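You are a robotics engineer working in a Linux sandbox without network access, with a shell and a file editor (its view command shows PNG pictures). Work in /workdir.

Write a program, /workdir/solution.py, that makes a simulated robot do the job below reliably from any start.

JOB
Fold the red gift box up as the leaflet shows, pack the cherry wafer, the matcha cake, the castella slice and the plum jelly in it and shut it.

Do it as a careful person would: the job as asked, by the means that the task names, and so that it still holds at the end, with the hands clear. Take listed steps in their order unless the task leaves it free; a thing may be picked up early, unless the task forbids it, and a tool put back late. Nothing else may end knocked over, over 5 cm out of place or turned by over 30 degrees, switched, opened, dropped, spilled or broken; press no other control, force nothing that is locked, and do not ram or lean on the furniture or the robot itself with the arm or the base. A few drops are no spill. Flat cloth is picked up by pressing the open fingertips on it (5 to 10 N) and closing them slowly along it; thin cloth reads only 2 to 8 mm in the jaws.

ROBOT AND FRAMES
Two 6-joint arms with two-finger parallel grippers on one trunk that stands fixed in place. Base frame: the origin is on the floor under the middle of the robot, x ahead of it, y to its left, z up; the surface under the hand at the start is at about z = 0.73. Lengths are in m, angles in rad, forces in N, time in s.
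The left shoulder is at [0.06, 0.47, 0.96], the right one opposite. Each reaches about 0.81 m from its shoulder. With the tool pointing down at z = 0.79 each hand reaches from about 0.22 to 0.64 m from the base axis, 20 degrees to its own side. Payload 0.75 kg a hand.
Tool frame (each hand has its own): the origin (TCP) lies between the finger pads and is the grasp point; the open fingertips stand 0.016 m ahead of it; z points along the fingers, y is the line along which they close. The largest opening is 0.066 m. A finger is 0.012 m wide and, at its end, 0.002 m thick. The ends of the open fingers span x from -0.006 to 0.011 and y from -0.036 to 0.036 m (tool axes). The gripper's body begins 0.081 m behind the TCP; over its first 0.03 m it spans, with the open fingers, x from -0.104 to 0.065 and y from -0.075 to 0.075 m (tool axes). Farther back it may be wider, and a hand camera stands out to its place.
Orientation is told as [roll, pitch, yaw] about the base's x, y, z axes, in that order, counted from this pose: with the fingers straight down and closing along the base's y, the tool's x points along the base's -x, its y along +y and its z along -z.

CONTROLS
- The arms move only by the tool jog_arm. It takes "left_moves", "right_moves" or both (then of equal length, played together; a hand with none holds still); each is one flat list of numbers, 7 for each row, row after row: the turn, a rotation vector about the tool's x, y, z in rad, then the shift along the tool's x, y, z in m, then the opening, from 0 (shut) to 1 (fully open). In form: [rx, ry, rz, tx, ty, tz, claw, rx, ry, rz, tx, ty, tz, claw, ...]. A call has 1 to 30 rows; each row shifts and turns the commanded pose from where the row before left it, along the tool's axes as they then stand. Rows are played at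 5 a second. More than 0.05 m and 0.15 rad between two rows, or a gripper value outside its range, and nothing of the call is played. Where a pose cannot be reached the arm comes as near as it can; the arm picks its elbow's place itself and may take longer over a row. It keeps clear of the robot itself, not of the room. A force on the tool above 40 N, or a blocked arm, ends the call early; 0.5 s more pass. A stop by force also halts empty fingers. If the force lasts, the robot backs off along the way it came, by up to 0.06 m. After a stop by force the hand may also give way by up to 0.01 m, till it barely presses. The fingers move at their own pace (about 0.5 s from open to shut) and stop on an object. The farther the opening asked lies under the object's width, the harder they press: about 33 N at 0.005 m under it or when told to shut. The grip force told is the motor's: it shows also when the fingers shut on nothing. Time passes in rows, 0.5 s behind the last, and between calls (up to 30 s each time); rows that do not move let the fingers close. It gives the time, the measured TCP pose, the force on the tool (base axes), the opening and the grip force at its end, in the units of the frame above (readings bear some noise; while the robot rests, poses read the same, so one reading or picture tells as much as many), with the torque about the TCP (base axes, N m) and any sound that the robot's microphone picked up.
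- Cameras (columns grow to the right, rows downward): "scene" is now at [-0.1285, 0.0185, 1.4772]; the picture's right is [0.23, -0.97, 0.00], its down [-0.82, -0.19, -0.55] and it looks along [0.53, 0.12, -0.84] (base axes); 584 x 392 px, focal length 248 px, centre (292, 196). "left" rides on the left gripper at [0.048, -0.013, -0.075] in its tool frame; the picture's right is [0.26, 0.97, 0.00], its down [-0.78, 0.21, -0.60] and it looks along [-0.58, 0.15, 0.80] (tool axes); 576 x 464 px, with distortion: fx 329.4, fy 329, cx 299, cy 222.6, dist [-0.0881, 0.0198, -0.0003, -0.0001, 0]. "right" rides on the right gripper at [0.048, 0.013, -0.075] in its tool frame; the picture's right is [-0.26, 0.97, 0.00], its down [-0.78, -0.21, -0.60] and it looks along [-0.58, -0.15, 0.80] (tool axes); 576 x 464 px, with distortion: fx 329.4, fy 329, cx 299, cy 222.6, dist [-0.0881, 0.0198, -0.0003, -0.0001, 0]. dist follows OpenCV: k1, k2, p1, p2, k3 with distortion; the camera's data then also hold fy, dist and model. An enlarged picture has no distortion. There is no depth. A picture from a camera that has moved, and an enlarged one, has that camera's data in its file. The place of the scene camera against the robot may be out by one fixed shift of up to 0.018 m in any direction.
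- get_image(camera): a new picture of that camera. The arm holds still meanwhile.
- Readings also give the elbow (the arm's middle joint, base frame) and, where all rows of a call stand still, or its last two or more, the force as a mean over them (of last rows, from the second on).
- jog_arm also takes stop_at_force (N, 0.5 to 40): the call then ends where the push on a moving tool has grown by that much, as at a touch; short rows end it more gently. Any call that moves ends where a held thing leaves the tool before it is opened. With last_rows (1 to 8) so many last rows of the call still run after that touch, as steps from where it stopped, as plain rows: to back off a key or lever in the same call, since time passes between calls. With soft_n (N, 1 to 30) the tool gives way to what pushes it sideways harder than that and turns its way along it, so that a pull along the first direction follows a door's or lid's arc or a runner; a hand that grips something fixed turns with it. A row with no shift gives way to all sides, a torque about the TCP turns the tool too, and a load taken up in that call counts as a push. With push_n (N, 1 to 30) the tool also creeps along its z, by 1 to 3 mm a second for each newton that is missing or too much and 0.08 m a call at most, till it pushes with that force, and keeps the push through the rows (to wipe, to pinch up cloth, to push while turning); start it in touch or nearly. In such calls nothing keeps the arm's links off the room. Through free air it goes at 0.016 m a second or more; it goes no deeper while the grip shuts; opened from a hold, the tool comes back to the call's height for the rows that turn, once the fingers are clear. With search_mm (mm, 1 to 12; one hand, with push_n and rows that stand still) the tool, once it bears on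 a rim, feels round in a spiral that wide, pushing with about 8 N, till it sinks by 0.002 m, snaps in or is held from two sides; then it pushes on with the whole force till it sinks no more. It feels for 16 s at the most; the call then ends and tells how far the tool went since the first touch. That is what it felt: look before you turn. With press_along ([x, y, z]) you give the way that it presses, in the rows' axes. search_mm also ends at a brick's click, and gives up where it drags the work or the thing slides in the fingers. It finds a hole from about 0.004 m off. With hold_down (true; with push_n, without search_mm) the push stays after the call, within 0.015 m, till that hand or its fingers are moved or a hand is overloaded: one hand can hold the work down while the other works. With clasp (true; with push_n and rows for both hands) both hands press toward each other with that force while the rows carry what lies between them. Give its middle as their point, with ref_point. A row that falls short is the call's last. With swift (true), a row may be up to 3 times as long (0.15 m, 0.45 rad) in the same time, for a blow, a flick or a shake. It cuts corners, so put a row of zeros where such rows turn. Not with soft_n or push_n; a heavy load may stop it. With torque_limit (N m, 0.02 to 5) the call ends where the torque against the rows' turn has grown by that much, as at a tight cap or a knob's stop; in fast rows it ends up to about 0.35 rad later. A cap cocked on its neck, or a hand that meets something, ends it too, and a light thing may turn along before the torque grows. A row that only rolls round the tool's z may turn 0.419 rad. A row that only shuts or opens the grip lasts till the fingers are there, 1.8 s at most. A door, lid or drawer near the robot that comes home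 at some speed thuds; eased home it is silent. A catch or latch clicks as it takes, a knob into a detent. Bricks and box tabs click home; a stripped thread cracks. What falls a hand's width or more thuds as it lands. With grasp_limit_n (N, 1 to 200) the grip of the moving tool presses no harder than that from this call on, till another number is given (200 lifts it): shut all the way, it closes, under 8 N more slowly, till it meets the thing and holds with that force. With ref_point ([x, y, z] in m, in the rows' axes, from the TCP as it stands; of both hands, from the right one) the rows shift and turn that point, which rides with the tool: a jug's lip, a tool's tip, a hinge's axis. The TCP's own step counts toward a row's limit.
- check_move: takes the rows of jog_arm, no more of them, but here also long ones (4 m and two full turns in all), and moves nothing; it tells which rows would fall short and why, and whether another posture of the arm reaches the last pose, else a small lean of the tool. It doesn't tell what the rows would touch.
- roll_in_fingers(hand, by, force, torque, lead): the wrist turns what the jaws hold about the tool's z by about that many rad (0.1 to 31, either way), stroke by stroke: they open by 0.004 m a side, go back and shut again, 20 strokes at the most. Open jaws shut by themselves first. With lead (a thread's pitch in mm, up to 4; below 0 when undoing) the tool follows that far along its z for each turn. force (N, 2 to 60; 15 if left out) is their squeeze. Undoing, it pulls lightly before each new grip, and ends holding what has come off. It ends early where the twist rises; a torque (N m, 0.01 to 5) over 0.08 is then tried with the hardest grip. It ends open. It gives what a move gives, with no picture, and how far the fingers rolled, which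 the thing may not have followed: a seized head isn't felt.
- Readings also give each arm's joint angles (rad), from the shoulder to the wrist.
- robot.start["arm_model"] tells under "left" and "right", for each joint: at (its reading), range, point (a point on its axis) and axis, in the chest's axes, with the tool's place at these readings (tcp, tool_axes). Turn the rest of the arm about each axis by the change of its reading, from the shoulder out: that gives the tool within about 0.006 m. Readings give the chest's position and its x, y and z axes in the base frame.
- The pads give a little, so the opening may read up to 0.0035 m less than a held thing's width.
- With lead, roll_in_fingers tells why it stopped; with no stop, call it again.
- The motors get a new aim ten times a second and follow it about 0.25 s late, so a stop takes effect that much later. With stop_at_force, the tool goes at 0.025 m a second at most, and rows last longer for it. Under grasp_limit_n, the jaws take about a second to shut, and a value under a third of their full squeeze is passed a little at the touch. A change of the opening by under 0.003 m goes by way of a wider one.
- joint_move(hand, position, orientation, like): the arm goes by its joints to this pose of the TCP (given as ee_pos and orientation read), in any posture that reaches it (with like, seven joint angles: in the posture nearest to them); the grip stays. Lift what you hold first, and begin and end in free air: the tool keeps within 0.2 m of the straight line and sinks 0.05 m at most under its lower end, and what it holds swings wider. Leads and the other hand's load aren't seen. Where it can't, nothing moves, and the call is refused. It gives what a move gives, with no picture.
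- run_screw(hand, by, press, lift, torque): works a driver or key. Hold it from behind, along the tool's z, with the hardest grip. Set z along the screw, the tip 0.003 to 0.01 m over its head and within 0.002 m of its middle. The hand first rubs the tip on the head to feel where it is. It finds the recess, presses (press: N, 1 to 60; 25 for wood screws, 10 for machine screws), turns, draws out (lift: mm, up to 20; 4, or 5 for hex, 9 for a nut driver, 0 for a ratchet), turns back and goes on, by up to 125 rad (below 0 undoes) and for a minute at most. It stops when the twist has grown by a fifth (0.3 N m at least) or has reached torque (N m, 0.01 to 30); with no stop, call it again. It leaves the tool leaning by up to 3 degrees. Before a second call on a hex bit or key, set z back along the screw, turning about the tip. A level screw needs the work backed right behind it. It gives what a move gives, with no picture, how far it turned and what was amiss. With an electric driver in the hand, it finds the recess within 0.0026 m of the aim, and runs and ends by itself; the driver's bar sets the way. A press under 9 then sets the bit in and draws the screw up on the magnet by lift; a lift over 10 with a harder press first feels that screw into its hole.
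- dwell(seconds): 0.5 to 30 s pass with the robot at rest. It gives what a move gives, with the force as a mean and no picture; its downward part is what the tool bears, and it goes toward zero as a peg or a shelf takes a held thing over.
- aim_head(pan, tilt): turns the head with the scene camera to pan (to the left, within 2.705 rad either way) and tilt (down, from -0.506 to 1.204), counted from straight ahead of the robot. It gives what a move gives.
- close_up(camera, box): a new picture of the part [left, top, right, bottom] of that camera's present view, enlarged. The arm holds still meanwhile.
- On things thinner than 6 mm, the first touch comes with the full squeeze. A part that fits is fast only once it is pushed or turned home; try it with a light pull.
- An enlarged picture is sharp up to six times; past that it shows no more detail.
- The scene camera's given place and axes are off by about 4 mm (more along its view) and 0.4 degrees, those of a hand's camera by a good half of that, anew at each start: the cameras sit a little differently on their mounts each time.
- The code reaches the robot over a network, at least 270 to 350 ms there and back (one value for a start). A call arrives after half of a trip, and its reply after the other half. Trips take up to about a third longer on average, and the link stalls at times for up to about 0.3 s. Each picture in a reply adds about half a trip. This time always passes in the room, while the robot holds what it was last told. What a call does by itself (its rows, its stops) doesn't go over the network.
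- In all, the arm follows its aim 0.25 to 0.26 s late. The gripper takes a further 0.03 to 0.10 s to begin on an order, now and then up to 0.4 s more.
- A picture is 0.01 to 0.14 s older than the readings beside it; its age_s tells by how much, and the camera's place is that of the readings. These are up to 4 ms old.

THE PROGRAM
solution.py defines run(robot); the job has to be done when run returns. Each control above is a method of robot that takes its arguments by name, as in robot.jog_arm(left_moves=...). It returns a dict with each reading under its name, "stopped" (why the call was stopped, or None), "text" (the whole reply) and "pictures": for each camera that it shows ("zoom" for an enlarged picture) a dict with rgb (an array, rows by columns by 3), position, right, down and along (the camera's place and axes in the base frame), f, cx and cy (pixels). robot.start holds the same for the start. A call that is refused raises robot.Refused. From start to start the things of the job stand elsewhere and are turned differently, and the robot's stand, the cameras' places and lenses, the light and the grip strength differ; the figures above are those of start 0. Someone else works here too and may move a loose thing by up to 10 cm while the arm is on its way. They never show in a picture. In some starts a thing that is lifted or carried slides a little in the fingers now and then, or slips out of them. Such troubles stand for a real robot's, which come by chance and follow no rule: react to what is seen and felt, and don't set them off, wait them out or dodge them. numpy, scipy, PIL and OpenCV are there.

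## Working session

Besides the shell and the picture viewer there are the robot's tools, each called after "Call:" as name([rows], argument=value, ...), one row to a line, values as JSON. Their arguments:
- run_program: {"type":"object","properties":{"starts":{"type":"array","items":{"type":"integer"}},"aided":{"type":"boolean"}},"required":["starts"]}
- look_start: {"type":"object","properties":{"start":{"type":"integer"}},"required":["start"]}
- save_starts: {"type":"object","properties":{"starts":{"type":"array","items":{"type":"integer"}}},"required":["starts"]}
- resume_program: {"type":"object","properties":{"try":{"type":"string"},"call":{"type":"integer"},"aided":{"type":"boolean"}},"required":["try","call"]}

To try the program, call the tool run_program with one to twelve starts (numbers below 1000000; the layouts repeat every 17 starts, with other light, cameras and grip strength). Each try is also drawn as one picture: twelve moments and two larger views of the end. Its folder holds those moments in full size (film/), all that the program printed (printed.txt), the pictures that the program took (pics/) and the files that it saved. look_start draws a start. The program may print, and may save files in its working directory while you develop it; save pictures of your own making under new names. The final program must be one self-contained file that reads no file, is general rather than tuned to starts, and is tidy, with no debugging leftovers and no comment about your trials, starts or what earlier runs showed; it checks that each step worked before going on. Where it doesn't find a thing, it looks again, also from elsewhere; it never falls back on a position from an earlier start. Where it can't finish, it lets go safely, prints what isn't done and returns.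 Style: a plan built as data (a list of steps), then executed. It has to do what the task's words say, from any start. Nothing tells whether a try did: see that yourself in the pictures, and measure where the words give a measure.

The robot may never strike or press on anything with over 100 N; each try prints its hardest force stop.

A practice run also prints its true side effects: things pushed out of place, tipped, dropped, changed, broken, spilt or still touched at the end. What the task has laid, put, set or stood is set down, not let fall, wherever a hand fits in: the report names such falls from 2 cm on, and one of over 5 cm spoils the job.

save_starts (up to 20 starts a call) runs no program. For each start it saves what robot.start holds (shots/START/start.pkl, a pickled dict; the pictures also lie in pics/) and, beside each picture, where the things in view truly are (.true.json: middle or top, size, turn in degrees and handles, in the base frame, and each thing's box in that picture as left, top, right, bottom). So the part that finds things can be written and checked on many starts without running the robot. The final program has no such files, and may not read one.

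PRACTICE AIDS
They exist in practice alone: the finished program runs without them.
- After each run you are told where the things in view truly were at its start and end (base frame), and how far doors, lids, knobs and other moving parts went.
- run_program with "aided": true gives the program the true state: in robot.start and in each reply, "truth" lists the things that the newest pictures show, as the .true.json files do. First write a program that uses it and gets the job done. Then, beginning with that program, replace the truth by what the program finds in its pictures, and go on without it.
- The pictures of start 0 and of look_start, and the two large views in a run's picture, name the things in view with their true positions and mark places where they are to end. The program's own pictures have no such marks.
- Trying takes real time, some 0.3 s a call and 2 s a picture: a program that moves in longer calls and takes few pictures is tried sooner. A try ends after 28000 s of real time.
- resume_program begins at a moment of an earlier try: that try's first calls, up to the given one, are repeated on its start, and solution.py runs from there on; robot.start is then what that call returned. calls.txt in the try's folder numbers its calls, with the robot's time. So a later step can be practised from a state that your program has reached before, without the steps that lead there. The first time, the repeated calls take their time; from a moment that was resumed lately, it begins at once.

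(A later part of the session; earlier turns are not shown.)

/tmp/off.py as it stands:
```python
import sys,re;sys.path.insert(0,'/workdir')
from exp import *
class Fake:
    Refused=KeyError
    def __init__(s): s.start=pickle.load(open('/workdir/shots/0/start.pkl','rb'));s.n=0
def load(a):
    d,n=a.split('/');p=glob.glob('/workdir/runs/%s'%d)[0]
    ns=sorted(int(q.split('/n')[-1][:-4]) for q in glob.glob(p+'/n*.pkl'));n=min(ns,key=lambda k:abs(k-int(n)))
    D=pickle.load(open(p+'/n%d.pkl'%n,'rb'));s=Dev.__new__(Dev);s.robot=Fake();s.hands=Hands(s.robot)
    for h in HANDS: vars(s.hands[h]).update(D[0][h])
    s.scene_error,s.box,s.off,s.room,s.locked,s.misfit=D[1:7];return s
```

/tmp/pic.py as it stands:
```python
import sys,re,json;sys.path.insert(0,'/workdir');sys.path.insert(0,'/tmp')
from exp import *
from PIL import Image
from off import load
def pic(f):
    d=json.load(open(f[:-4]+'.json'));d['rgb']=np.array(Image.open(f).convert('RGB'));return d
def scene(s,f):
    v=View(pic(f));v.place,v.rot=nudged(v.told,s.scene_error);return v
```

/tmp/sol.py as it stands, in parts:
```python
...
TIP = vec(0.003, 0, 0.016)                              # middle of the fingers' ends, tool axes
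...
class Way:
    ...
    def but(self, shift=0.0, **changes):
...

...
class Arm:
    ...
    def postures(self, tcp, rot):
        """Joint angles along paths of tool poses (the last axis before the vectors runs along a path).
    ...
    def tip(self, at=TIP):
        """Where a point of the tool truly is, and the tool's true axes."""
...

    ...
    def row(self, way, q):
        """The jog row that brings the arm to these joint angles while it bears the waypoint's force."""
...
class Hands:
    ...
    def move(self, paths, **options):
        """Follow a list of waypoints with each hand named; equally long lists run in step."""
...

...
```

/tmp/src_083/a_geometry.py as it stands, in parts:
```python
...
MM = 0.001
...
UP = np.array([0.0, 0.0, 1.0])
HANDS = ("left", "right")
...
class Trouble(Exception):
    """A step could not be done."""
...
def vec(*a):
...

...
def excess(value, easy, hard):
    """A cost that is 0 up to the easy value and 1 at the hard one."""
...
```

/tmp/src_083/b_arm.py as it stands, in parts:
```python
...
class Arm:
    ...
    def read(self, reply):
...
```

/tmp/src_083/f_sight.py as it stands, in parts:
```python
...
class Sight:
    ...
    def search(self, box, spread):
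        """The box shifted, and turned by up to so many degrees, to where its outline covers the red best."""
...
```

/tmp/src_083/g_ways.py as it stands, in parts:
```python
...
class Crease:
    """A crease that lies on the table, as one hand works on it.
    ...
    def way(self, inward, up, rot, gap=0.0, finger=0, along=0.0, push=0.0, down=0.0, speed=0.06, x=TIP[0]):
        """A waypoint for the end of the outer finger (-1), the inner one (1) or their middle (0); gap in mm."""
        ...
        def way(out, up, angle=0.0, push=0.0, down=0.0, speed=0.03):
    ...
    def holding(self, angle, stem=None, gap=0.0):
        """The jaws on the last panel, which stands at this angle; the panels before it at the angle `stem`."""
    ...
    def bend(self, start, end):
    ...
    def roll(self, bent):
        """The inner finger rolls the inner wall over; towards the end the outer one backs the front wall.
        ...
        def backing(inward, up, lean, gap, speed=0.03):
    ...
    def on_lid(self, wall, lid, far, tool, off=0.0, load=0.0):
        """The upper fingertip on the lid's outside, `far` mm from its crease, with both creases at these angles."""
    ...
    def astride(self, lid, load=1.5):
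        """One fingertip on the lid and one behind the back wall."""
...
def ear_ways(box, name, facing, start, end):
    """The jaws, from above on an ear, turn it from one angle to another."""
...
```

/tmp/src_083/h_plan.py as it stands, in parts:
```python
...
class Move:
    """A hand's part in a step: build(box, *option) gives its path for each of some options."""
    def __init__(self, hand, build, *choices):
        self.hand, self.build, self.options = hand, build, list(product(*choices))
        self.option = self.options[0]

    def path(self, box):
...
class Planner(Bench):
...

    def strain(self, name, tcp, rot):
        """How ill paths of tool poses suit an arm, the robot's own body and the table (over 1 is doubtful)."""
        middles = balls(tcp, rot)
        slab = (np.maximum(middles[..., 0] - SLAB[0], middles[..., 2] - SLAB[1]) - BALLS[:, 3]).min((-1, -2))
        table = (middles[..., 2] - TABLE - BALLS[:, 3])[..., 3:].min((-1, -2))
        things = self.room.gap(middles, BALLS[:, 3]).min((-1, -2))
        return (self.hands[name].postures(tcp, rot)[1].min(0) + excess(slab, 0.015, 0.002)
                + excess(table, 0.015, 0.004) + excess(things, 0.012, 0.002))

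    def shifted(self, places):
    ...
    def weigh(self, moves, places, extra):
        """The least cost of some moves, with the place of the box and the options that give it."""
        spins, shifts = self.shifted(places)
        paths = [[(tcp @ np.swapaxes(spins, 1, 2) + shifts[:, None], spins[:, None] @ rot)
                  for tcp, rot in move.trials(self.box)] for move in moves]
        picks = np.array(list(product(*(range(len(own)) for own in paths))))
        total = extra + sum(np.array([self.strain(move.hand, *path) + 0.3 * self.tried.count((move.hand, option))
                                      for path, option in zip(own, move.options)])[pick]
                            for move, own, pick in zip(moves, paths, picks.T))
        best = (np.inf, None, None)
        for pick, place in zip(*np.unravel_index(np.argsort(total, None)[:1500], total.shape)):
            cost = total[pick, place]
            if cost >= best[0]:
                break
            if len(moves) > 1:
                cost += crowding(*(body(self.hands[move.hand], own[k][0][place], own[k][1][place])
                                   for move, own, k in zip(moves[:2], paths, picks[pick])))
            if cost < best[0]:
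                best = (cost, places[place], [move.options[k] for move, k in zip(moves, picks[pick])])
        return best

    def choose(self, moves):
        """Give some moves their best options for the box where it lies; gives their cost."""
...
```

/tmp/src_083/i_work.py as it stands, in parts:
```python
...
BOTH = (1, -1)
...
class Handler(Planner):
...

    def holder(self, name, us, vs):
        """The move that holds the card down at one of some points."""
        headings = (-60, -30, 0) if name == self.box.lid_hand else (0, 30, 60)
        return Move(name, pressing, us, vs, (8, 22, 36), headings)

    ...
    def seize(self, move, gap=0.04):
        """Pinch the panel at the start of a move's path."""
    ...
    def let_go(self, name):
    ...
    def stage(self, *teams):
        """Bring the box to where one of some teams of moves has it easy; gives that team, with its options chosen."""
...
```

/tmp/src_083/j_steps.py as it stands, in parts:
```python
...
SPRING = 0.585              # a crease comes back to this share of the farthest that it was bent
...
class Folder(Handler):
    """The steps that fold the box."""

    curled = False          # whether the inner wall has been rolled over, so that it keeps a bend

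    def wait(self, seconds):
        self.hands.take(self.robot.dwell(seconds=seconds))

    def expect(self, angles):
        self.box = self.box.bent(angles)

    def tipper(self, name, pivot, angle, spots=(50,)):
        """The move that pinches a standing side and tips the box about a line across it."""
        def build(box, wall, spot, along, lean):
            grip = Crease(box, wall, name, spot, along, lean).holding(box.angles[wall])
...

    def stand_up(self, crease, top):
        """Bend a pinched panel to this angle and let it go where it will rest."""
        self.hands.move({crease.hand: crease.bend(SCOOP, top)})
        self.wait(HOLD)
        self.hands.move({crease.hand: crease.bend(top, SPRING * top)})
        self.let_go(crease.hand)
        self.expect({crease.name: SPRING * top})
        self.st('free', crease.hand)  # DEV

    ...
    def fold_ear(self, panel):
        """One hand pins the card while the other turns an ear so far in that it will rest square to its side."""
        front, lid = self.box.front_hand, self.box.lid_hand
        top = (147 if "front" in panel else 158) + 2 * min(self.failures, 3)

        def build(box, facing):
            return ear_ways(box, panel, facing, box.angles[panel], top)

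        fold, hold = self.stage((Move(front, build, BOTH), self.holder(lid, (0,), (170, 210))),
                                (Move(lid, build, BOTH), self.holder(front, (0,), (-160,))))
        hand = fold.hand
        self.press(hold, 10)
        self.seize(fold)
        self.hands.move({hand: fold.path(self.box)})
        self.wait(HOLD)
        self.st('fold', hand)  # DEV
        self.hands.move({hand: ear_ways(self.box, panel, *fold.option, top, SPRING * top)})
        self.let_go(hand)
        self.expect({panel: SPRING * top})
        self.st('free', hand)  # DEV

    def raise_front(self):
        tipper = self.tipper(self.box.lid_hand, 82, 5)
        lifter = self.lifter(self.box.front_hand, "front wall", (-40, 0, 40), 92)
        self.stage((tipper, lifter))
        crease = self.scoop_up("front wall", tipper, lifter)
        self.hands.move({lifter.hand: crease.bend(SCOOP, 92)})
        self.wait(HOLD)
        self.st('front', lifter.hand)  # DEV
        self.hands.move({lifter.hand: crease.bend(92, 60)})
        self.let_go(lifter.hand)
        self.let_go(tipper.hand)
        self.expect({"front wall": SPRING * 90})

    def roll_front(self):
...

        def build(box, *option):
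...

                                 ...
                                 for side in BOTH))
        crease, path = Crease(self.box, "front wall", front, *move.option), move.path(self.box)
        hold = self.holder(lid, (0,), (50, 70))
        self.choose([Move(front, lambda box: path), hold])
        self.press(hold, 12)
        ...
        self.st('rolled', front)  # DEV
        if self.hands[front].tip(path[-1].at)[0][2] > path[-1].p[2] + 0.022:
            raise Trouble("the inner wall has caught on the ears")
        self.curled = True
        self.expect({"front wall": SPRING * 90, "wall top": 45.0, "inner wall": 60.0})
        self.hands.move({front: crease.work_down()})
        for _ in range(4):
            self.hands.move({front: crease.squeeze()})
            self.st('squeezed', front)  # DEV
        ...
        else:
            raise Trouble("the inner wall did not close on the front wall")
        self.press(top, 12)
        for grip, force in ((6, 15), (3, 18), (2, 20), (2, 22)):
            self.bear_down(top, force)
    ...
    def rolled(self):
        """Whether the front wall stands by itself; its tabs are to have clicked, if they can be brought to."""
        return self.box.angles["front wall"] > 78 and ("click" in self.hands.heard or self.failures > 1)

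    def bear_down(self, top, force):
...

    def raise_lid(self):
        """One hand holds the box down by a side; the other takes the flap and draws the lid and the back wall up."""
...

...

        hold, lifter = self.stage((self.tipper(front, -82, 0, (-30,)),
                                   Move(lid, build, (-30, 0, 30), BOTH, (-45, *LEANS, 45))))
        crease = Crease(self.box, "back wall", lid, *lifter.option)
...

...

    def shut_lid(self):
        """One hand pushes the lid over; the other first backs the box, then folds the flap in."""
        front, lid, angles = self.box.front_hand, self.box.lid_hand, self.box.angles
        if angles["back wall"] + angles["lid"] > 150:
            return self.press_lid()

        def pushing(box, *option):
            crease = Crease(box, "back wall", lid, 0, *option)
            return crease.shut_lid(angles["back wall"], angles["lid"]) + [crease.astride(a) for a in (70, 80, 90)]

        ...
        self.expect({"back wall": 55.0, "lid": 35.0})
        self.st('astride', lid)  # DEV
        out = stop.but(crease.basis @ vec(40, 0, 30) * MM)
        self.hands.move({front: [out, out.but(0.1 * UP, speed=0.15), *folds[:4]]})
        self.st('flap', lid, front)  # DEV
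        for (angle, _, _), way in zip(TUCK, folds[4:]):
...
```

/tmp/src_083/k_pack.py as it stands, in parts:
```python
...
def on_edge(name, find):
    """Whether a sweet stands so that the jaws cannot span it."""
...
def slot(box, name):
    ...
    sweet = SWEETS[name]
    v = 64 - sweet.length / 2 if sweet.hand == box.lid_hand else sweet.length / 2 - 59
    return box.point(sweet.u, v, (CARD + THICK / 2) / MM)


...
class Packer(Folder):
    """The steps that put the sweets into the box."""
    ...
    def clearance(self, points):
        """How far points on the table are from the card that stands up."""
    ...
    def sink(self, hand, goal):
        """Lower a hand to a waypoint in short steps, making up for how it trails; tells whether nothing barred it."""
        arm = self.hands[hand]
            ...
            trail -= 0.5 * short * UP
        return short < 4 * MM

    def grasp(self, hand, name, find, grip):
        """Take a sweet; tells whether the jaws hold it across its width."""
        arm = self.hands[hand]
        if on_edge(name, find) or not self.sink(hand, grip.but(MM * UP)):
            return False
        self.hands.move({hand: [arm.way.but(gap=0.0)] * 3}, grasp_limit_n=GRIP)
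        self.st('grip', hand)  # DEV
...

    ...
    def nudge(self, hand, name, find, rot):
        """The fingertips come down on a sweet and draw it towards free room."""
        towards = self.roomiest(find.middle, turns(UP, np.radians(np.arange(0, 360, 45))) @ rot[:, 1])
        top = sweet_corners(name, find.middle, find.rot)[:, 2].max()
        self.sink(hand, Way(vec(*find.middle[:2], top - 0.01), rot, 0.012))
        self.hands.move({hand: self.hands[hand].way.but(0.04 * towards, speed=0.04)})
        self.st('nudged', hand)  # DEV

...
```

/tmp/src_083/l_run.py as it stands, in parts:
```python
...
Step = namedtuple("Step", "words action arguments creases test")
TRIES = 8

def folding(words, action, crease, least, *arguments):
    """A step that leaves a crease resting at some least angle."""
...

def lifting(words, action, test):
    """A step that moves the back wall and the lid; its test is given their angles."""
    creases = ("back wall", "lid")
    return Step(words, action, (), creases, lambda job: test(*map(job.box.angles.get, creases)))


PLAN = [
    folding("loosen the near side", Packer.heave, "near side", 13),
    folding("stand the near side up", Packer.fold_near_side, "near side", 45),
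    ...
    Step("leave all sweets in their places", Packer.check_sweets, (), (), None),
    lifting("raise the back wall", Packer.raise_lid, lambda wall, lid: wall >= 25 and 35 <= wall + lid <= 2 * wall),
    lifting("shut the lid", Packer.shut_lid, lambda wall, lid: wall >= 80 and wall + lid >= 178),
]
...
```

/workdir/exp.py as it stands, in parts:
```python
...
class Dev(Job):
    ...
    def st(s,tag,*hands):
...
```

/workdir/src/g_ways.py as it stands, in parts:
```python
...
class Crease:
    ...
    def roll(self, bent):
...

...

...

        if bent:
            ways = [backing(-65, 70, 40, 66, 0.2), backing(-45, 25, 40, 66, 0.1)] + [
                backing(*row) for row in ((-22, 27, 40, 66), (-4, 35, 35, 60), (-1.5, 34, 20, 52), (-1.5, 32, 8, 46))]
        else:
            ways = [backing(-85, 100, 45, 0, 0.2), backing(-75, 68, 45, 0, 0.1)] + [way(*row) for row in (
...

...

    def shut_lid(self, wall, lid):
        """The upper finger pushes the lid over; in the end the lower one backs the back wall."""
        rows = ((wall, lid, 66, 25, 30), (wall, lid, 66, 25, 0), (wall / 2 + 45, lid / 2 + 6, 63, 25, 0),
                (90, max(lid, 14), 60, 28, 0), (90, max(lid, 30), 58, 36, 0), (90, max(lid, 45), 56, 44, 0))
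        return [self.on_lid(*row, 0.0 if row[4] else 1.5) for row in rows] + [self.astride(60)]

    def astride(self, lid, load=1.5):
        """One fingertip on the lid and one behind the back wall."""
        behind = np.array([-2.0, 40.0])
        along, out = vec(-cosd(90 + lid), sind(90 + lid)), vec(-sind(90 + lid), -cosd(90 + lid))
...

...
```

```bash
cd /workdir/src; python3 - <<'E'
import sys;sys.path.insert(0,'/tmp');from sub import sub
# shut lid
sub('g_ways.py','''    def shut_lid(self, wall, lid):
        """The upper finger pushes the lid over; in the end the lower one backs the back wall."""
        rows = ((wall, lid, 66, 25, 30), (wall, lid, 66, 25, 0), (wall / 2 + 45, lid / 2 + 6, 63, 25, 0),
                (90, max(lid, 14), 60, 28, 0), (90, max(lid, 30), 58, 36, 0), (90, max(lid, 45), 56, 44, 0))
        return [self.on_lid(*row, 0.0 if row[4] else 1.5) for row in rows] + [self.astride(60)]
''','''    def shut_lid(self):
        """Coming low from behind, the upper finger pushes the lid over; in the end the lower one backs the wall."""
        return [self.astride(30, 0).but(self.basis @ vec(-far, 0, -low) * MM, speed=speed)
                for far, low, speed in ((240, 0, 0.15), (130, 4, 0.1), (20, 9, 0.07))
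                ] + [self.astride(a) for a in (30, 45, 60)]
''')
sub('g_ways.py','behind = np.array([-2.0, 40.0])','behind = np.array([-2.0, 35.0])')
sub('j_steps.py','''crease.shut_lid(angles["back wall"], angles["lid"]) +''','''crease.shut_lid() +''')
sub('j_steps.py','''        self.st('astride', lid)  # DEV
''','''        self.st('astride', lid)  # DEV
        if self.hands[lid].tip(path[0].at)[0][2] > self.hands[lid].way.p[2] + 7 * MM:
            raise Trouble("a finger has caught on the back wall")
''')
# roll
sub('g_ways.py','''            ways = [backing(-65, 70, 40, 66, 0.2), backing(-45, 25, 40, 66, 0.1)] + [
                backing(*row) for row in ((-22, 27, 40, 66), (-4, 35, 35, 60), (-1.5, 34, 20, 52), (-1.5, 32, 8, 46))]
''','''            ways = [backing(-85, 70, 50, 56, 0.2), backing(-70, 30, 50, 56, 0.1)] + [backing(*row) for row in (
                (-30, 28, 50, 56), (-1.5, 32, 45, 44), (-1.5, 35, 30, 42), (-1.5, 35, 15, 40), (-1.5, 32, 6, 38))]
''')
sub('j_steps.py','''        hold = self.holder(lid, (0,), (50, 70))
''','''        hold = self.holder(lid, (0,), (35, 50), (8, 22))
''')
sub('i_work.py','''    def holder(self, name, us, vs):''','''    def holder(self, name, us, vs, leans=(8, 22, 36)):''')
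sub('i_work.py','''Move(name, pressing, us, vs, (8, 22, 36), headings)''','''Move(name, pressing, us, vs, leans, headings)''')
sub('j_steps.py','''        if self.hands[front].tip(path[-1].at)[0][2] > path[-1].p[2] + 0.022:
            raise Trouble("the inner wall has caught on the ears")
        self.curled = True
        self.expect({"front wall": SPRING * 90, "wall top": 45.0, "inner wall": 60.0})
''','''        self.curled = True
        self.expect({"front wall": SPRING * 90, "wall top": 45.0, "inner wall": 60.0})
        if self.hands[front].tip(path[-1].at)[0][2] > path[-1].p[2] + 0.022:
            raise Trouble("the inner wall has caught on the ears")
''')
sub('j_steps.py','''        front, lid = self.box.front_hand, self.box.lid_hand

        def build(box, *option):
            return Crease(box, "front wall", front, *option).roll(self.curled)
''','''        front, lid = self.box.front_hand, self.box.lid_hand
        self.doubled = False

        def build(box, *option):
            return Crease(box, "front wall", front, *option).roll(self.curled)
''')
sub('j_steps.py','''            raise Trouble("the inner wall did not close on the front wall")
''','''            raise Trouble("the inner wall did not close on the front wall")
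        self.doubled = self.hands[front].width > 7.5 * MM
''')
sub('j_steps.py','''so that it keeps a bend

    def wait''','''so that it keeps a bend
    doubled = False         # whether the jaws have felt it lie against the front wall

    def wait''')
sub('j_steps.py','''        return self.box.angles["front wall"] > 78 and ("click" in self.hands.heard or self.failures > 1)
''','''        felt = self.doubled and self.failures > 1
        return self.box.angles["front wall"] > 78 and ("click" in self.hands.heard or felt)
''')
# raise front, raise lid
sub('j_steps.py','tipper = self.tipper(self.box.lid_hand, 82, 5)','tipper = self.tipper(self.box.lid_hand, 82, 5, (25,))')
sub('j_steps.py','''        hold, lifter = self.stage((self.tipper(front, -82, 0, (-30,)),
''','''        def holding(box, wall, along, lean):
            return [Crease(box, wall, front, -40, along, lean * along).holding(box.angles[wall])]

        hold, lifter = self.stage((Move(front, holding, ("near side", "far side"), BOTH, (25, 40)),
''')
sub('j_steps.py','''    def raise_lid(self):''','''    def square_ear(self, panel):
        """A back ear that has been brushed outward is turned in again, so that the back wall can pass it."""
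        def build(box, facing):
            return ear_ways(box, panel, facing, box.angles[panel], 102)

        if self.box.angles[panel] < 85 and self.failures < 2:
            fold, = self.stage(*([Move(name, build, BOTH)] for name in HANDS))
            self.seize(fold, 0.03)
            self.hands.move({fold.hand: fold.path(self.box) + ear_ways(self.box, panel, *fold.option, 102, 92)})
            self.st('squared', fold.hand)  # DEV
            self.let_go(fold.hand)
            self.expect({panel: 90.0})

    def raise_lid(self):''')
sub('l_run.py','''def lifting(words, action, test):
    """A step that moves the back wall and the lid; its test is given their angles."""
    creases = ("back wall", "lid")
    return Step(words, action, (), creases, lambda job: test(*map(job.box.angles.get, creases)))
''','''def lifting(words, action, test, *others):
    """A step that moves the back wall, the lid and maybe other creases; its test is given the angles of the two."""
    creases = ("back wall", "lid")
    return Step(words, action, (), creases + others, lambda job: test(*map(job.box.angles.get, creases)))
''')
sub('l_run.py','''wall >= 80 and wall + lid >= 178),''','''wall >= 80 and wall + lid >= 178, "flap"),''')
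sub('l_run.py','''    lifting("raise the back wall"''','''    *(Step("leave the %s square" % ear, Packer.square_ear, (ear,), (ear,), None)
      for ear in ("near back ear", "far back ear")),
    lifting("raise the back wall"''')
sub('l_run.py','''    folding("loosen the near side", Packer.heave, "near side", 13),''','''    Step("loosen the near side", Packer.heave, (), ("near side",), Packer.loosened),''')
sub('j_steps.py','''    def stand_up(self, crease, top):''','''    def loosened(self):
        """Whether a finger will pass under the near side; less will have to do if it is slow to take a bend."""
        return self.box.angles["near side"] >= (13 if self.failures < 3 else 10)

    def stand_up(self, crease, top):''')
sub('l_run.py','TRIES = 8','TRIES = 10')
# pins
sub('h_plan.py','''        self.option = self.options[0]
''','''        self.option, self.pins = self.options[0], build is pressing
''')
sub('h_plan.py','''    def strain(self, name, tcp, rot):
        """How ill paths of tool poses suit an arm, the robot's own body and the table (over 1 is doubtful)."""
''','''    def strain(self, move, tcp, rot):
        """How ill a move's paths of tool poses suit its arm, the robot's body and the table (over 1 is doubtful)."""
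''')
sub('h_plan.py','''        return (self.hands[name].postures(tcp, rot)[1].min(0) + excess(slab, 0.015, 0.002)
                + excess(table, 0.015, 0.004) + excess(things, 0.012, 0.002))
''','''        edge = (tcp + rot @ TIP)[..., 1:-1, 0].min(-1) - self.room.front       # card is pinned only on the table
        return (self.hands[move.hand].postures(tcp, rot)[1].min(0) + excess(slab, 0.015, 0.002)
                + excess(table, 0.015, 0.004) + excess(things, 0.012, 0.002) + move.pins * excess(edge, 0.025, 0.014))
''')
sub('h_plan.py','self.strain(move.hand, *path)','self.strain(move, *path)')
# packing
sub('k_pack.py','v = 64 - sweet.length / 2 if sweet.hand','v = 35 if sweet.hand')
sub('k_pack.py','''making up for how it trails; tells whether nothing barred it."""''','''making up for how it trails; gives by how much it is barred."""''')
sub('k_pack.py','''        return short < 4 * MM
''','''        return short + height
''')
sub('k_pack.py','''        """Take a sweet; tells whether the jaws hold it across its width."""
        arm = self.hands[hand]
        if on_edge(name, find) or not self.sink(hand, grip.but(MM * UP)):
            return False
''','''        """Take a sweet, higher up if the tray's rim bars a finger; tells whether the jaws hold it across its width."""
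        arm = self.hands[hand]
        if on_edge(name, find):
            return False
        barred = self.sink(hand, grip.but(MM * UP))
        if barred > 7 * MM:
            return False
        if barred > 4 * MM:
            self.hands.move({hand: arm.way.but(p=vec(*arm.way.p[:2], arm.tip()[0][2] + MM))})
''')
sub('k_pack.py','''        """The fingertips come down on a sweet and draw it towards free room."""
''','''        """The fingertips come down on a sweet and draw it towards free room; only a little if a tray may come along."""
        far = 0.04 if self.clearance([find.middle])[0] < 0.09 else 0.012
''')
sub('k_pack.py','way.but(0.04 * towards, speed=0.04)','way.but(far * towards, speed=0.04)')
E
cd ..; python3 build.py /tmp/sol.py; grep -h "^astride" runs/08[1-3]*/log.txt | cut -c1-60 | awk '{print $0}' | sed 's/.*lag//' | tr '\n' ' '; grep -n "def excess" -A4 src/a_geometry.py; cat /tmp/t2.py
```

```text
2424 lines; long: []
 [ 1.6 -1.4 -0.5] w61.9 box [0.364,   [-0.5  0.6  2.4] w64.5 box [0.369,   [-0.7 -0.8 -2.4] w63.6 box [0.358,   [-1.1 -0.3  1.8] w62.9 box [0.382,   [ 0.1 -2.3  1. ] w64.0 box [0.381,   [-0.9 -0.7  0.4] w64.2 box [0.348,   [13.8 10.2  5.9] w63.0 box [0.35, 0  [1.4 0.6 1.1] w63.0 box [0.348, 0.0  [ 7.5 16.1  1.6] w62.9 box [0.377,   [-1.8 -2.   1.8] w62.9 box [0.439,   [ 4.8  5.4 -1.6] w62.7 box [0.447,   [ 1.7 -0.6  4.1] w62.6 box [0.357,   [-0.8 -1.9  2.7] w62.8 box [0.386,   [ 0.2  1.7 -1.1] w62.6 box [0.34, 0  [-0.8 -1.3  2.5] w62.2 box [0.364,   [-1.4 -1.7  1.2] w62.7 box [0.419,   [-1.4 -1.3  1.3] w63.3 box [0.366,   [ 0.2 -2.2 10.5] w62.3 box [0.42, -  [ 6.3 -1.8 13.4] w62.1 box [0.43, -  [ 4.3 -6.4 15.7] w61.8 box [0.429,   [ 5.  -5.5 15.7] w61.9 box [0.436,   [ 4.1 -2.5 13.1] w62.2 box [0.492,   [ 5.4 -7.3 16.2] w61.1 box [0.434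,   [ 5.4 -5.1 15.3] w61.5 box [0.446,  70:def excess(value, easy, hard):
71-    """A cost that is 0 up to the easy value and 1 at the hard one."""
72-    return np.maximum((value - easy) / (hard - easy), 0) ** 2
73-
74-
import sys,time,json;sys.path.insert(0,'/tmp')
from off import *
from PIL import Image
def pic(f):
    d=json.load(open(f[:-4]+'.json'));d['rgb']=np.array(Image.open(f).convert('RGB'));return d
class Stop(Exception): pass
class Dry(Dev):
    def slide(s,p): print('   go',np.round(p*(1,1,57.3),3),'brush %.1f'%s.brushing(s.box.place[None],p)[0]);s.box=s.box.at(p)
    drag=slide
    def locate(s,*a): pass
    def stage(s,*t): super().stage(*t);raise Stop
AFTER={'loosen':{'near side':21},'stand the near side':{'near side':64},'stand the far side':{'far side':64},
 'crease the near side':{'near side':90,'near front ear':-30,'near back ear':-30},'crease the far side':{'far side':90,'far front ear':-30,'far back ear':-30},
 'near front ear':{'near front ear':86},'far front ear':{'far front ear':86},'near back ear':{'near back ear':90},'far back ear':{'far back ear':90},
 'front wall up':{'front wall':52},'roll':ROLLED,'stand the near wing':{'near wing':62},'crease the near wing':{'near wing':97},'stand the far wing':{'far wing':62},'crease the far wing':{'far wing':97},'flap':{'flap':52},'raise':{'back wall':50,'lid':4}}
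for d in sys.argv[1:]:
    s=load(d+'/0');s.__class__=Dry;p='/workdir/runs/'+d
    f=sorted(glob.glob(p+'/pics/*_scene.png'))[3]
    v=View(pic(f));v.place,v.rot=nudged(v.told,s.scene_error);s.room=Room(v,[s.box.outline(n) for n in PANELS])
    print('=====',d,np.round(s.box.place*(1,1,57.3),3));t=time.time()
    for st in PLAN:
        if 'pack' in st.words or 'sweets' in st.words: continue
        print(st.words)
        try: st.action(s,*st.arguments)
        except Stop: pass
        for k in AFTER:
            if k in st.words: s.box=s.box.bent(AFTER[k])
    print(time.time()-t)
```

```bash
cd /workdir; sed -i "s/'raise':{'back wall':50,'lid':4}/'raise':{'back wall':42,'lid':2}/" /tmp/t2.py; (python3 /tmp/t2.py 083_start72 083_start75 083_start66 > /tmp/o1.txt 2>&1 &  python3 /tmp/t2.py 083_start79 083_start63 083_start77 > /tmp/o2.txt 2>&1; wait); cat /tmp/o1.txt /tmp/o2.txt | awk '/^=====/{print;next} /^[a-z]/{p=($0~/loosen|front wall up|roll|raise|shut|near side up/)} p||/Error|Trace/' | sed 's/np.int64//g;s/np.float64//g' | cut -c1-150
```

```text
===== 083_start72 [ 0.498  0.016 -9.571]
loosen the near side
  place 48.9 -> 2.2 [  0.42   -0.02  -35.003]
  via 1.5 0.3 [  0.42   -0.    -30.002]
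   go [  0.42   -0.    -30.002] brush 0.0
  place 4.0 -> 1.5 [  0.42   -0.02  -35.003]
   go [  0.42   -0.02  -35.003] brush 0.0
  place 1.3 -> 1.5 [  0.42   -0.02  -35.003]
  staged 1.3 [('r', -50, 1), ('l', -116, -35, 22, -90), ('l', 0, -1, 40)]
stand the near side up
  staged 0.1 [('l', 0, -1, 40), ('r', 60, -10, 22, 60)]
stand the front wall up
  staged 0.2 [('l', 'far side', 25, -1, 30), ('r', 40, 1, 40)]
roll the inner wall over
  place 1.5 -> 0.3 [  0.4    -0.02  -35.003]
   go [  0.4    -0.02  -35.003] brush 0.0
  staged 0.0 [('r', 25, 1, -30), ('l', -65, 25, 0, 1, -76)]
raise the back wall
  place 24.3 -> 0.3 [  0.38    0.08  -25.002]
   go [  0.38    0.08  -25.002] brush 0.0
  staged 0.0 [('r', 'far side', -1, 25), ('l', -30, 1, 15)]
shut the lid
  place 2.0 -> 0.2 [0.38 0.08 5.  ]
   go [0.38 0.08 5.  ] brush 0.0
  staged 0.0 [('l', 1, -20), ('r', 1, 0)]
24.456188678741455
===== 083_start75 [ 0.456 -0.148 -4.198]
loosen the near side
  place 36.6 -> 0.4 [  0.4    -0.1   -35.003]
   go [  0.4    -0.1   -35.003] brush 0.0
  staged 0.2 [('l', -25, 1), ('r', -116, -10, 22, -90), ('r', 40, -1, 40)]
stand the near side up
  staged 0.1 [('r', 40, -1, 40), ('l', 60, -10, 8, 30)]
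stand the front wall up
  place 3.2 -> 0.1 [  0.34   -0.14  -15.001]
   go [  0.34   -0.14  -15.001] brush 0.0
  staged 0.0 [('r', 'near side', 25, 1, -30), ('l', -40, 1, -20)]
roll the inner wall over
  place 4.3 -> 0.2 [  0.38   -0.1   -35.003]
   go [  0.38   -0.1   -35.003] brush 0.0
  staged 0.0 [('l', 25, 1, -30), ('r', -65, 25, 15, 1, -76)]
raise the back wall
  place 75.5 -> 1.7 [  0.48   -0.02  -35.003]
  via 10.9 0.5 [  0.48   -0.08  -30.002]
   go [  0.48   -0.08  -30.002] brush 0.0
  place 9.2 -> 0.9 [  0.48   -0.02  -35.003]
   go [  0.48   -0.02  -35.003] brush 0.0
  place 0.7 -> 0.7 [  0.48   -0.02  -35.003]
  staged 0.7 [('l', 'far side', 1, 25), ('r', 0, 1, 45)]
shut the lid
  place 63.1 -> 0.4 [ 0.36  0.02 -5.  ]
   go [ 0.36  0.02 -5.  ] brush 0.0
  staged 0.0 [('r', 1, 0), ('l', 1, -20)]
31.231705904006958
===== 083_start66 [ 0.447 -0.077 -1.376]
loosen the near side
  place 29.6 -> 0.3 [  0.4    -0.06  -30.002]
   go [  0.4    -0.06  -30.002] brush 0.0
  staged 0.1 [('r', -50, 1), ('l', -116, -35, 22, -90), ('l', 40, -1, 40)]
stand the near side up
  staged 0.0 [('l', 40, -1, 40), ('r', 60, -10, 8, 60)]
stand the front wall up
  place 2.8 -> 0.1 [  0.36   -0.14  -10.001]
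   go [  0.36   -0.14  -10.001] brush 0.0
  staged 0.0 [('l', 'near side', 25, -1, 30), ('r', 0, 1, -20)]
roll the inner wall over
  place 4.4 -> 0.2 [  0.4    -0.08  -25.002]
   go [  0.4    -0.08  -25.002] brush 0.0
  staged 0.0 [('r', 25, 1, -30), ('l', -65, 25, 15, -1, -76)]
raise the back wall
  place 50.4 -> 1.6 [  0.38   -0.04  -35.003]
   go [  0.38   -0.04  -35.003] brush 0.0
  place 1.2 -> 1.1 [  0.38   -0.02  -35.003]
  staged 1.2 [('r', 'far side', 1, 25), ('l', -30, 1, 30)]
shut the lid
  place 6.4 -> 0.3 [ 0.34 -0.02  0.  ]
   go [ 0.34 -0.02  0.  ] brush 0.0
  staged 0.0 [('l', 1, -20), ('r', 1, -20)]
29.311386346817017
===== 083_start79 [ 0.449 -0.029  5.191]
loosen the near side
  place 41.0 -> 0.4 [  0.4    -0.08  -30.002]
   go [  0.4    -0.08  -30.002] brush 0.0
  staged 0.1 [('l', -50, 1), ('r', -116, -35, 22, -90), ('r', 40, -1, 40)]
stand the near side up
  staged 0.1 [('r', 40, -1, 40), ('l', 60, -10, 22, 0)]
stand the front wall up
  place 2.3 -> 0.1 [  0.36   -0.16  -10.001]
   go [  0.36   -0.16  -10.001] brush 0.0
  staged 0.0 [('r', 'near side', 25, 1, -30), ('l', -40, 1, -20)]
roll the inner wall over
  place 10.5 -> 0.2 [  0.4    -0.08  -25.002]
   go [  0.4    -0.08  -25.002] brush 0.0
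  staged 0.0 [('l', 25, 1, -30), ('r', -65, 25, 15, 1, -76)]
raise the back wall
  place 17.3 -> 0.3 [  0.44   -0.    -30.002]
   go [  0.44   -0.    -30.002] brush 0.0
  staged 0.1 [('l', 'far side', 1, 25), ('r', -30, 1, 30)]
shut the lid
  place 25.2 -> 0.2 [  0.4    -0.    -15.001]
   go [  0.4    -0.    -15.001] brush 0.0
  staged 0.0 [('r', 1, 0), ('l', 1, -20)]
36.38875412940979
===== 083_start63 [ 0.45  -0.012 10.499]
loosen the near side
  place 47.1 -> 1.5 [  0.38   -0.02  -25.002]
   go [  0.38   -0.02  -25.002] brush 0.0
  staged 0.6 [('r', -50, 1), ('l', -116, -35, 22, -90), ('l', 40, 1, -40)]
stand the near side up
  staged 0.3 [('l', 40, 1, -40), ('r', 60, -10, 22, 30)]
stand the front wall up
  staged 0.0 [('l', 'far side', 25, 1, -30), ('r', -40, 1, -20)]
roll the inner wall over
  place 2.8 -> 0.3 [  0.38   -0.04  -25.002]
   go [  0.38   -0.04  -25.002] brush 0.0
  staged 0.1 [('r', 25, 1, -30), ('l', -65, 10, 30, -1, -76)]
raise the back wall
  place 24.0 -> 0.4 [  0.38    0.08  -25.002]
   go [  0.38    0.08  -25.002] brush 0.0
  staged 0.0 [('r', 'far side', -1, 25), ('l', -30, 1, 15)]
shut the lid
  place 0.7 -> 0.1 [  0.38    0.08  -15.001]
   go [  0.38    0.08  -15.001] brush 0.0
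  staged 0.0 [('l', 1, 0), ('r', 1, -20)]
22.828306674957275
===== 083_start77 [  0.468   0.019 -21.213]
loosen the near side
  place 33.9 -> 0.7 [  0.38   -0.    -35.003]
   go [  0.38   -0.    -35.003] brush 0.0
  staged 0.3 [('l', -50, 1), ('r', -116, -35, 22, -90), ('r', 40, -1, 40)]
stand the near side up
  staged 0.1 [('r', 40, -1, 40), ('l', 60, -10, 22, 60)]
stand the front wall up
  staged 0.2 [('r', 'far side', 25, 1, -30), ('l', -40, 1, -20)]
roll the inner wall over
  place 2.7 -> 0.2 [  0.4    -0.02  -35.003]
   go [  0.4    -0.02  -35.003] brush 0.0
  staged 0.0 [('l', 25, 1, -30), ('r', -65, 25, 0, 1, -76)]
raise the back wall
  place 23.9 -> 0.4 [  0.46    0.02  -30.002]
   go [  0.46    0.02  -30.002] brush 0.0
  staged 0.0 [('l', 'far side', -1, 25), ('r', -30, 1, 30)]
shut the lid
  place 12.9 -> 0.2 [  0.42    0.02  -10.001]
   go [  0.42    0.02  -10.001] brush 0.0
  staged 0.0 [('r', 1, 0), ('l', 1, -20)]
24.79707908630371
```

```bash
cd /workdir; cat > /tmp/rh.py <<'E'
from pic import *
import ast
for d in sorted(glob.glob('/workdir/runs/083*')):
    L=open(d+'/log.txt').read().splitlines()
    k=[i for i,l in enumerate(L) if l.startswith('rolled')][0]
    n=int(re.search(r'#(\d+)',L[k]).group(1));st=[l for l in L[:k] if 'staged' in l][-1]
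    opt=ast.literal_eval(st[st.index('['):].replace('np.int64',''))[0][1:]
    s=load(d.split('/')[-1]+'/%d'%n);front,lid=s.box.front_hand,s.box.lid_hand
    o=[]
    for bent in (False,True):
        path=Crease(s.box,'front wall',front,*opt).roll(bent)
        h=s.holder(lid,(0,),(35,50),(8,22));c=s.choose([Move(front,lambda box:path),h]);o+=[round(c,2),h.option]
    print(d[-2:],opt,o)
E
python3 /tmp/rh.py; cat solution.py
```

```text
63 (25, 1, -30) [np.float64(0.0), (0, 50, 22, 0), np.float64(0.01), (0, 50, 22, 0)]
64 (25, 1, -15) [np.float64(0.89), (0, 50, 22, 0), np.float64(0.89), (0, 50, 22, 0)]
65 (25, 1, -30) [np.float64(0.01), (0, 50, 22, 0), np.float64(0.01), (0, 50, 22, 0)]
66 (25, 1, -30) [np.float64(0.66), (0, 50, 22, -30), np.float64(0.67), (0, 50, 22, -30)]
67 (25, 1, -30) [np.float64(0.0), (0, 50, 22, 0), np.float64(0.0), (0, 50, 22, 0)]
68 (25, 1, 0) [np.float64(1.82), (0, 50, 22, 0), np.float64(1.82), (0, 50, 22, 0)]
72 (25, 1, -30) [np.float64(0.03), (0, 50, 22, 0), np.float64(0.05), (0, 50, 22, 0)]
73 (25, 1, -30) [np.float64(0.01), (0, 50, 22, 0), np.float64(0.02), (0, 50, 22, 0)]
75 (25, 1, -30) [np.float64(0.62), (0, 50, 22, -30), np.float64(0.63), (0, 50, 22, -30)]
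76 (25, 1, -30) [np.float64(0.47), (0, 50, 22, -30), np.float64(0.49), (0, 50, 22, -30)]
77 (25, 1, -30) [np.float64(0.03), (0, 50, 22, -60), np.float64(0.05), (0, 50, 22, -60)]
79 (25, 1, -30) [np.float64(0.04), (0, 50, 22, -60), np.float64(0.04), (0, 50, 22, -60)]
import sys,os;sys.path.insert(0,'/workdir')
from exp import *
DROPS={54:{'castella slice':(82,20,0),'plum jelly':(30,-95,0)},
       62:{'matcha cake':(-100,10,0),'castella slice':(36,-70,0)}}
def run(robot):
    s=fresh(robot);s.drops=DROPS.get(int(os.getcwd().split('start')[-1]))
    go(s)
```

```bash
cd /workdir; sed -i 's/(35,50),(8,22))/(44,),(8,20,32))/' /tmp/rh.py; python3 /tmp/rh.py | cut -c1-60; sed -i 's/(44,),(8,20,32))/(55,),(8,22))/' /tmp/rh.py; python3 /tmp/rh.py | cut -c1-60
```

```text
63 (25, 1, -30) [np.float64(0.13), (0, 44, 20, 0), np.float6
64 (25, 1, -15) [np.float64(0.2), (0, 44, 32, 0), np.float64
65 (25, 1, -30) [np.float64(0.0), (0, 44, 32, 0), np.float64
66 (25, 1, -30) [np.float64(0.29), (0, 44, 32, 0), np.float6
67 (25, 1, -30) [np.float64(0.0), (0, 44, 32, 0), np.float64
68 (25, 1, 0) [np.float64(1.56), (0, 44, 32, 0), np.float64(
72 (25, 1, -30) [np.float64(0.01), (0, 44, 32, -60), np.floa
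73 (25, 1, -30) [np.float64(0.01), (0, 44, 32, -60), np.floa
75 (25, 1, -30) [np.float64(0.23), (0, 44, 32, 0), np.float6
76 (25, 1, -30) [np.float64(0.21), (0, 44, 32, 0), np.float6
77 (25, 1, -30) [np.float64(0.08), (0, 44, 32, -60), np.floa
79 (25, 1, -30) [np.float64(0.08), (0, 44, 32, 0), np.float6
63 (25, 1, -30) [np.float64(0.0), (0, 55, 22, 0), np.float64
64 (25, 1, -15) [np.float64(0.52), (0, 55, 22, 0), np.float6
65 (25, 1, -30) [np.float64(0.0), (0, 55, 22, -60), np.float
66 (25, 1, -30) [np.float64(0.53), (0, 55, 22, -30), np.floa
67 (25, 1, -30) [np.float64(0.0), (0, 55, 22, 0), np.float64
68 (25, 1, 0) [np.float64(1.22), (0, 55, 22, 0), np.float64(
72 (25, 1, -30) [np.float64(0.03), (0, 55, 22, -60), np.floa
73 (25, 1, -30) [np.float64(0.01), (0, 55, 22, 0), np.float6
75 (25, 1, -30) [np.float64(0.49), (0, 55, 22, -30), np.floa
76 (25, 1, -30) [np.float64(0.37), (0, 55, 22, -30), np.floa
77 (25, 1, -30) [np.float64(0.01), (0, 55, 22, -60), np.floa
79 (25, 1, -30) [np.float64(0.02), (0, 55, 22, -30), np.floa
```

```bash
cd /workdir; sed -i 's/hold = self.holder(lid, (0,), (35, 50), (8, 22))/hold = self.holder(lid, (0,), (44,), (8, 20, 32))/' src/j_steps.py; python3 build.py /tmp/sol.py; python3 -m pyflakes /tmp/sol.py 2>&1 | head; python3 -c "import exp"
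```

```text
2424 lines; long: []
python3.13: No module named pyflakes
```

Call:
run_program(starts=[81,82,83,86,87,89,90,91,92,94,95,96], aided=true)

```text
start 81: the program ran to its end; ended at 1729 s after 658 calls; force stops 0; side effects: none; picture: runs/084_start81/film.png
truly, at the start (base frame, m): red gift box middle [0.396, 0.076, 0.731], turned 147.0 degrees; cherry wafer middle [0.387, 0.398, 0.743], turned -44.0 degrees; red gift box inside top [0.395, 0.074, 0.733], turned 147.0 degrees; matcha cake middle [0.35, -0.353, 0.743], turned -117.0 degrees; castella slice middle [0.46, 0.467, 0.743], turned -49.0 degrees; plum jelly middle [0.442, -0.392, 0.743], turned -108.0 degrees; red gift box lid middle [0.283, -0.097, 0.731], turned to -0.0 degrees (shut 90.0, open 0.0); red gift box back wall middle [0.338, -0.013, 0.731], turned to -0.0 degrees (shut 90.0, open 0.0); red gift box right lid wing middle [0.193, -0.042, 0.731], turned to 0.0 degrees (shut 90.0, open 0.0); red gift box right back ear middle [0.242, 0.051, 0.731], turned to 0.0 degrees (shut 90.0, open 0.0); red gift box lid flap middle [0.23, -0.177, 0.731], turned to 0.0 degrees (shut 90.0, open 0.0); red gift box left lid wing middle [0.37, -0.157, 0.731], turned to 0.0 degrees (shut 90.0, open 0.0); red gift box left back ear middle [0.435, -0.076, 0.731], turned to 0.0 degrees (shut 90.0, open 0.0); red gift box inner wall middle [0.484, 0.209, 0.731], turned to -0.0 degrees (shut 90.0, open 0.0); black sweets tray middle [0.424, 0.433, 0.737], turned -47.0 degrees; red gift box wall top middle [0.469, 0.187, 0.731], turned to -0.0 degrees (shut 90.0, open 0.0)
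truly, at the end (base frame, m): red gift box middle [0.441, 0.015, 0.731], turned -158.0 degrees; cherry wafer middle [0.39, 0.035, 0.742], turned -65.0 degrees; matcha cake middle [0.421, -0.03, 0.742], turned -157.0 degrees; castella slice middle [0.461, 0.056, 0.742], turned 22.0 degrees; plum jelly middle [0.485, 0.001, 0.742], turned 21.0 degrees; brown sweets tray middle [0.396, -0.373, 0.737], turned -113.0 degrees; black sweets tray middle [0.424, 0.433, 0.737], turned -47.0 degrees; red gift box wall top middle [0.411, 0.088, 0.78], turned to 89.8 degrees (shut 90.0, open 0.0); red gift box front wall middle [0.41, 0.091, 0.756], turned to 89.5 degrees (shut 90.0, open 0.0); red gift box inner wall middle [0.412, 0.085, 0.756], turned to 90.7 degrees (shut 90.0, open 0.0); red gift box lid flap middle [0.414, 0.081, 0.754], turned to 83.3 degrees (shut 90.0, open 0.0)
truly, parts that move: red gift box lid turns from 90 (shut) to 0 (open) degrees: -0 at the start, -2.4 to 94.8 on the way, 94.8 at the end; red gift box back wall turns from 90 (shut) to 0 (open) degrees: -0 at the start, -1.8 to 90.7 on the way, 87.5 at the end; red gift box right lid wing turns from 90 (shut) to 0 (open) degrees: 0 at the start, 0 to 164.9 on the way, 94.1 at the end; red gift box right back ear turns from 90 (shut) to 0 (open) degrees: 0 at the start, -51.3 to 158.4 on the way, 89.5 at the end; red gift box lid flap turns from 90 (shut) to 0 (open) degrees: 0 at the start, 0 to 96.2 on the way, 83.3 at the end; red gift box left lid wing turns from 90 (shut) to 0 (open) degrees: 0 at the start, 0 to 159.6 on the way, 94.1 at the end; red gift box left back ear turns from 90 (shut) to 0 (open) degrees: 0 at the start, -68.5 to 157.3 on the way, 89.5 at the end; red gift box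 inner wall turns from 90 (shut) to 0 (open) degrees: -0 at the start, -0 to 104.1 on the way, 90.7 at the end

start 82: the program ran to its end; ended at 1599 s after 608 calls; force stops 0; side effects: none; picture: runs/084_start82/film.png
truly, at the start (base frame, m): red gift box middle [0.451, 0.02, 0.731], turned -15.0 degrees; cherry wafer middle [0.365, 0.398, 0.743], turned -49.0 degrees; red gift box inside top [0.452, 0.021, 0.733], turned -15.0 degrees; matcha cake middle [0.386, -0.332, 0.743], turned -157.0 degrees; castella slice middle [0.444, 0.459, 0.743], turned -54.0 degrees; plum jelly middle [0.431, -0.421, 0.743], turned -148.0 degrees; red gift box left lid wing middle [0.403, 0.249, 0.731], turned to 0.0 degrees (shut 90.0, open 0.0); red gift box lid middle [0.504, 0.219, 0.731], turned to 0.0 degrees (shut 90.0, open 0.0); red gift box lid flap middle [0.529, 0.312, 0.731], turned to 0.0 degrees (shut 90.0, open 0.0); red gift box left front ear middle [0.312, -0.055, 0.731], turned to -0.0 degrees (shut 90.0, open 0.0); red gift box inner wall middle [0.41, -0.135, 0.731], turned to 0.0 degrees (shut 90.0, open 0.0); red gift box wall top middle [0.417, -0.109, 0.731], turned to -0.0 degrees (shut 90.0, open 0.0); red gift box front wall middle [0.424, -0.083, 0.731], turned to -0.0 degrees (shut 90.0, open 0.0); black sweets tray middle [0.405, 0.429, 0.737], turned -52.0 degrees; red gift box left back ear middle [0.367, 0.151, 0.731], turned to 0.0 degrees (shut 90.0, open 0.0); red gift box back wall middle [0.478, 0.122, 0.731], turned to -0.0 degrees (shut 90.0, open 0.0)
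truly, at the end (base frame, m): red gift box middle [0.395, -0.021, 0.731], turned -17.0 degrees; cherry wafer middle [0.368, 0.022, 0.742], turned -103.0 degrees; red gift box inside top [0.396, -0.019, 0.733], turned -17.0 degrees; matcha cake middle [0.351, -0.038, 0.742], turned 163.0 degrees; castella slice middle [0.439, 0.003, 0.742], turned -18.0 degrees; black sweets tray middle [0.405, 0.429, 0.737], turned -52.0 degrees; brown sweets tray middle [0.409, -0.376, 0.737], turned -153.0 degrees; red gift box wall top middle [0.372, -0.096, 0.78], turned to 89.7 degrees (shut 90.0, open 0.0); red gift box front wall middle [0.371, -0.099, 0.756], turned to 89.4 degrees (shut 90.0, open 0.0); red gift box lid flap middle [0.374, -0.088, 0.753], turned to 84.8 degrees (shut 90.0, open 0.0); red gift box left back ear middle [0.357, 0.073, 0.755], turned to 89.5 degrees (shut 90.0, open 0.0); red gift box back wall middle [0.419, 0.058, 0.756], turned to 87.6 degrees (shut 90.0, open 0.0)
truly, parts that move: red gift box left lid wing turns from 90 (shut) to 0 (open) degrees: 0 at the start, 0 to 165.2 on the way, 98.6 at the end; red gift box lid turns from 90 (shut) to 0 (open) degrees: 0 at the start, -1.9 to 94.9 on the way, 94.9 at the end; red gift box lid flap turns from 90 (shut) to 0 (open) degrees: 0 at the start, 0 to 94.7 on the way, 84.8 at the end; red gift box left front ear turns from 90 (shut) to 0 (open) degrees: -0 at the start, -58.3 to 145.9 on the way, 89.6 at the end; red gift box inner wall turns from 90 (shut) to 0 (open) degrees: 0 at the start, 0 to 103.1 on the way, 89.4 at the end; red gift box wall top turns from 90 (shut) to 0 (open) degrees: -0 at the start, -0.2 to 98.1 on the way, 89.7 at the end; red gift box front wall turns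 from 90 (shut) to 0 (open) degrees: -0 at the start, -0.4 to 90.5 on the way, 89.4 at the end; red gift box left back ear turns from 90 (shut) to 0 (open) degrees: 0 at the start, -58.7 to 156.2 on the way, 89.5 at the end

start 83: the program ran to its end; ended at 1776 s after 671 calls; force stops 0; side effects: none; picture: runs/084_start83/film.png
truly, at the start (base frame, m): red gift box middle [0.447, -0.081, 0.731], turned -2.0 degrees; cherry wafer middle [0.467, 0.34, 0.743], turned -72.0 degrees; red gift box inside top [0.447, -0.08, 0.733], turned -2.0 degrees; matcha cake middle [0.51, -0.421, 0.743], turned -89.0 degrees; castella slice middle [0.563, 0.366, 0.743], turned -77.0 degrees; plum jelly middle [0.61, -0.411, 0.743], turned -80.0 degrees; red gift box left front ear middle [0.328, -0.185, 0.731], turned to -0.0 degrees (shut 90.0, open 0.0); red gift box front wall middle [0.444, -0.187, 0.731], turned to -0.0 degrees (shut 90.0, open 0.0); red gift box wall top middle [0.443, -0.214, 0.731], turned to -0.0 degrees (shut 90.0, open 0.0); red gift box inner wall middle [0.442, -0.241, 0.731], turned to 0.0 degrees (shut 90.0, open 0.0); red gift box left side middle [0.331, -0.078, 0.731], turned to 0.0 degrees (shut 90.0, open 0.0); red gift box left lid wing middle [0.348, 0.131, 0.731], turned to 0.0 degrees (shut 90.0, open 0.0); red gift box left back ear middle [0.335, 0.027, 0.731], turned to 0.0 degrees (shut 90.0, open 0.0); red gift box lid middle [0.453, 0.125, 0.731], turned to 0.0 degrees (shut 90.0, open 0.0); red gift box right front ear middle [0.559, -0.192, 0.731], turned to -0.0 degrees (shut 90.0, open 0.0); red gift box lid flap middle [0.456, 0.221, 0.731], turned to 0.0 degrees (shut 90.0, open 0.0)
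truly, at the end (base frame, m): red gift box middle [0.346, -0.027, 0.731], turned -1.0 degrees; cherry wafer middle [0.312, 0.013, 0.742], turned -91.0 degrees; red gift box inside top [0.346, -0.025, 0.733], turned -1.0 degrees; matcha cake middle [0.311, -0.055, 0.742], turned 180.0 degrees; castella slice middle [0.384, 0.008, 0.742], turned 179.0 degrees; plum jelly middle [0.381, -0.061, 0.742], turned -91.0 degrees; black sweets tray middle [0.515, 0.353, 0.737], turned -75.0 degrees; brown sweets tray middle [0.56, -0.416, 0.737], turned -85.0 degrees; red gift box wall top middle [0.344, -0.105, 0.779], turned to 93.1 degrees (shut 90.0, open 0.0); red gift box front wall middle [0.344, -0.109, 0.756], turned to 89.4 degrees (shut 90.0, open 0.0); red gift box inner wall middle [0.344, -0.101, 0.756], turned to 86.0 degrees (shut 90.0, open 0.0); red gift box lid flap middle [0.344, -0.097, 0.754], turned to 84.9 degrees (shut 90.0, open 0.0); red gift box right front ear middle [0.406, -0.107, 0.755], turned to 89.6 degrees (shut 90.0, open 0.0); red gift box back wall middle [0.348, 0.056, 0.756], turned to 87.6 degrees (shut 90.0, open 0.0)
truly, parts that move: red gift box left front ear turns from 90 (shut) to 0 (open) degrees: -0 at the start, -63 to 145.8 on the way, 89.6 at the end; red gift box front wall turns from 90 (shut) to 0 (open) degrees: -0 at the start, -0.4 to 90.6 on the way, 89.4 at the end; red gift box wall top turns from 90 (shut) to 0 (open) degrees: -0 at the start, -0.4 to 98.1 on the way, 93.1 at the end; red gift box inner wall turns from 90 (shut) to 0 (open) degrees: 0 at the start, 0 to 102.7 on the way, 86 at the end; red gift box left side turns from 90 (shut) to 0 (open) degrees: 0 at the start, -0.2 to 156 on the way, 89.6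 at the end; red gift box left lid wing turns from 90 (shut) to 0 (open) degrees: 0 at the start, 0 to 164.8 on the way, 96 at the end; red gift box left back ear turns from 90 (shut) to 0 (open) degrees: 0 at the start, -61.4 to 157.8 on the way, 89.5 at the end; red gift box lid turns from 90 (shut) to 0 (open) degrees: 0 at the start, -1.8 to 94.8 on the way, 94.8 at the end

start 86: the program ran to its end; ended at 1951 s after 758 calls; force stops 7, the hardest at 45 N; side effects: none; picture: runs/084_start86/film.png
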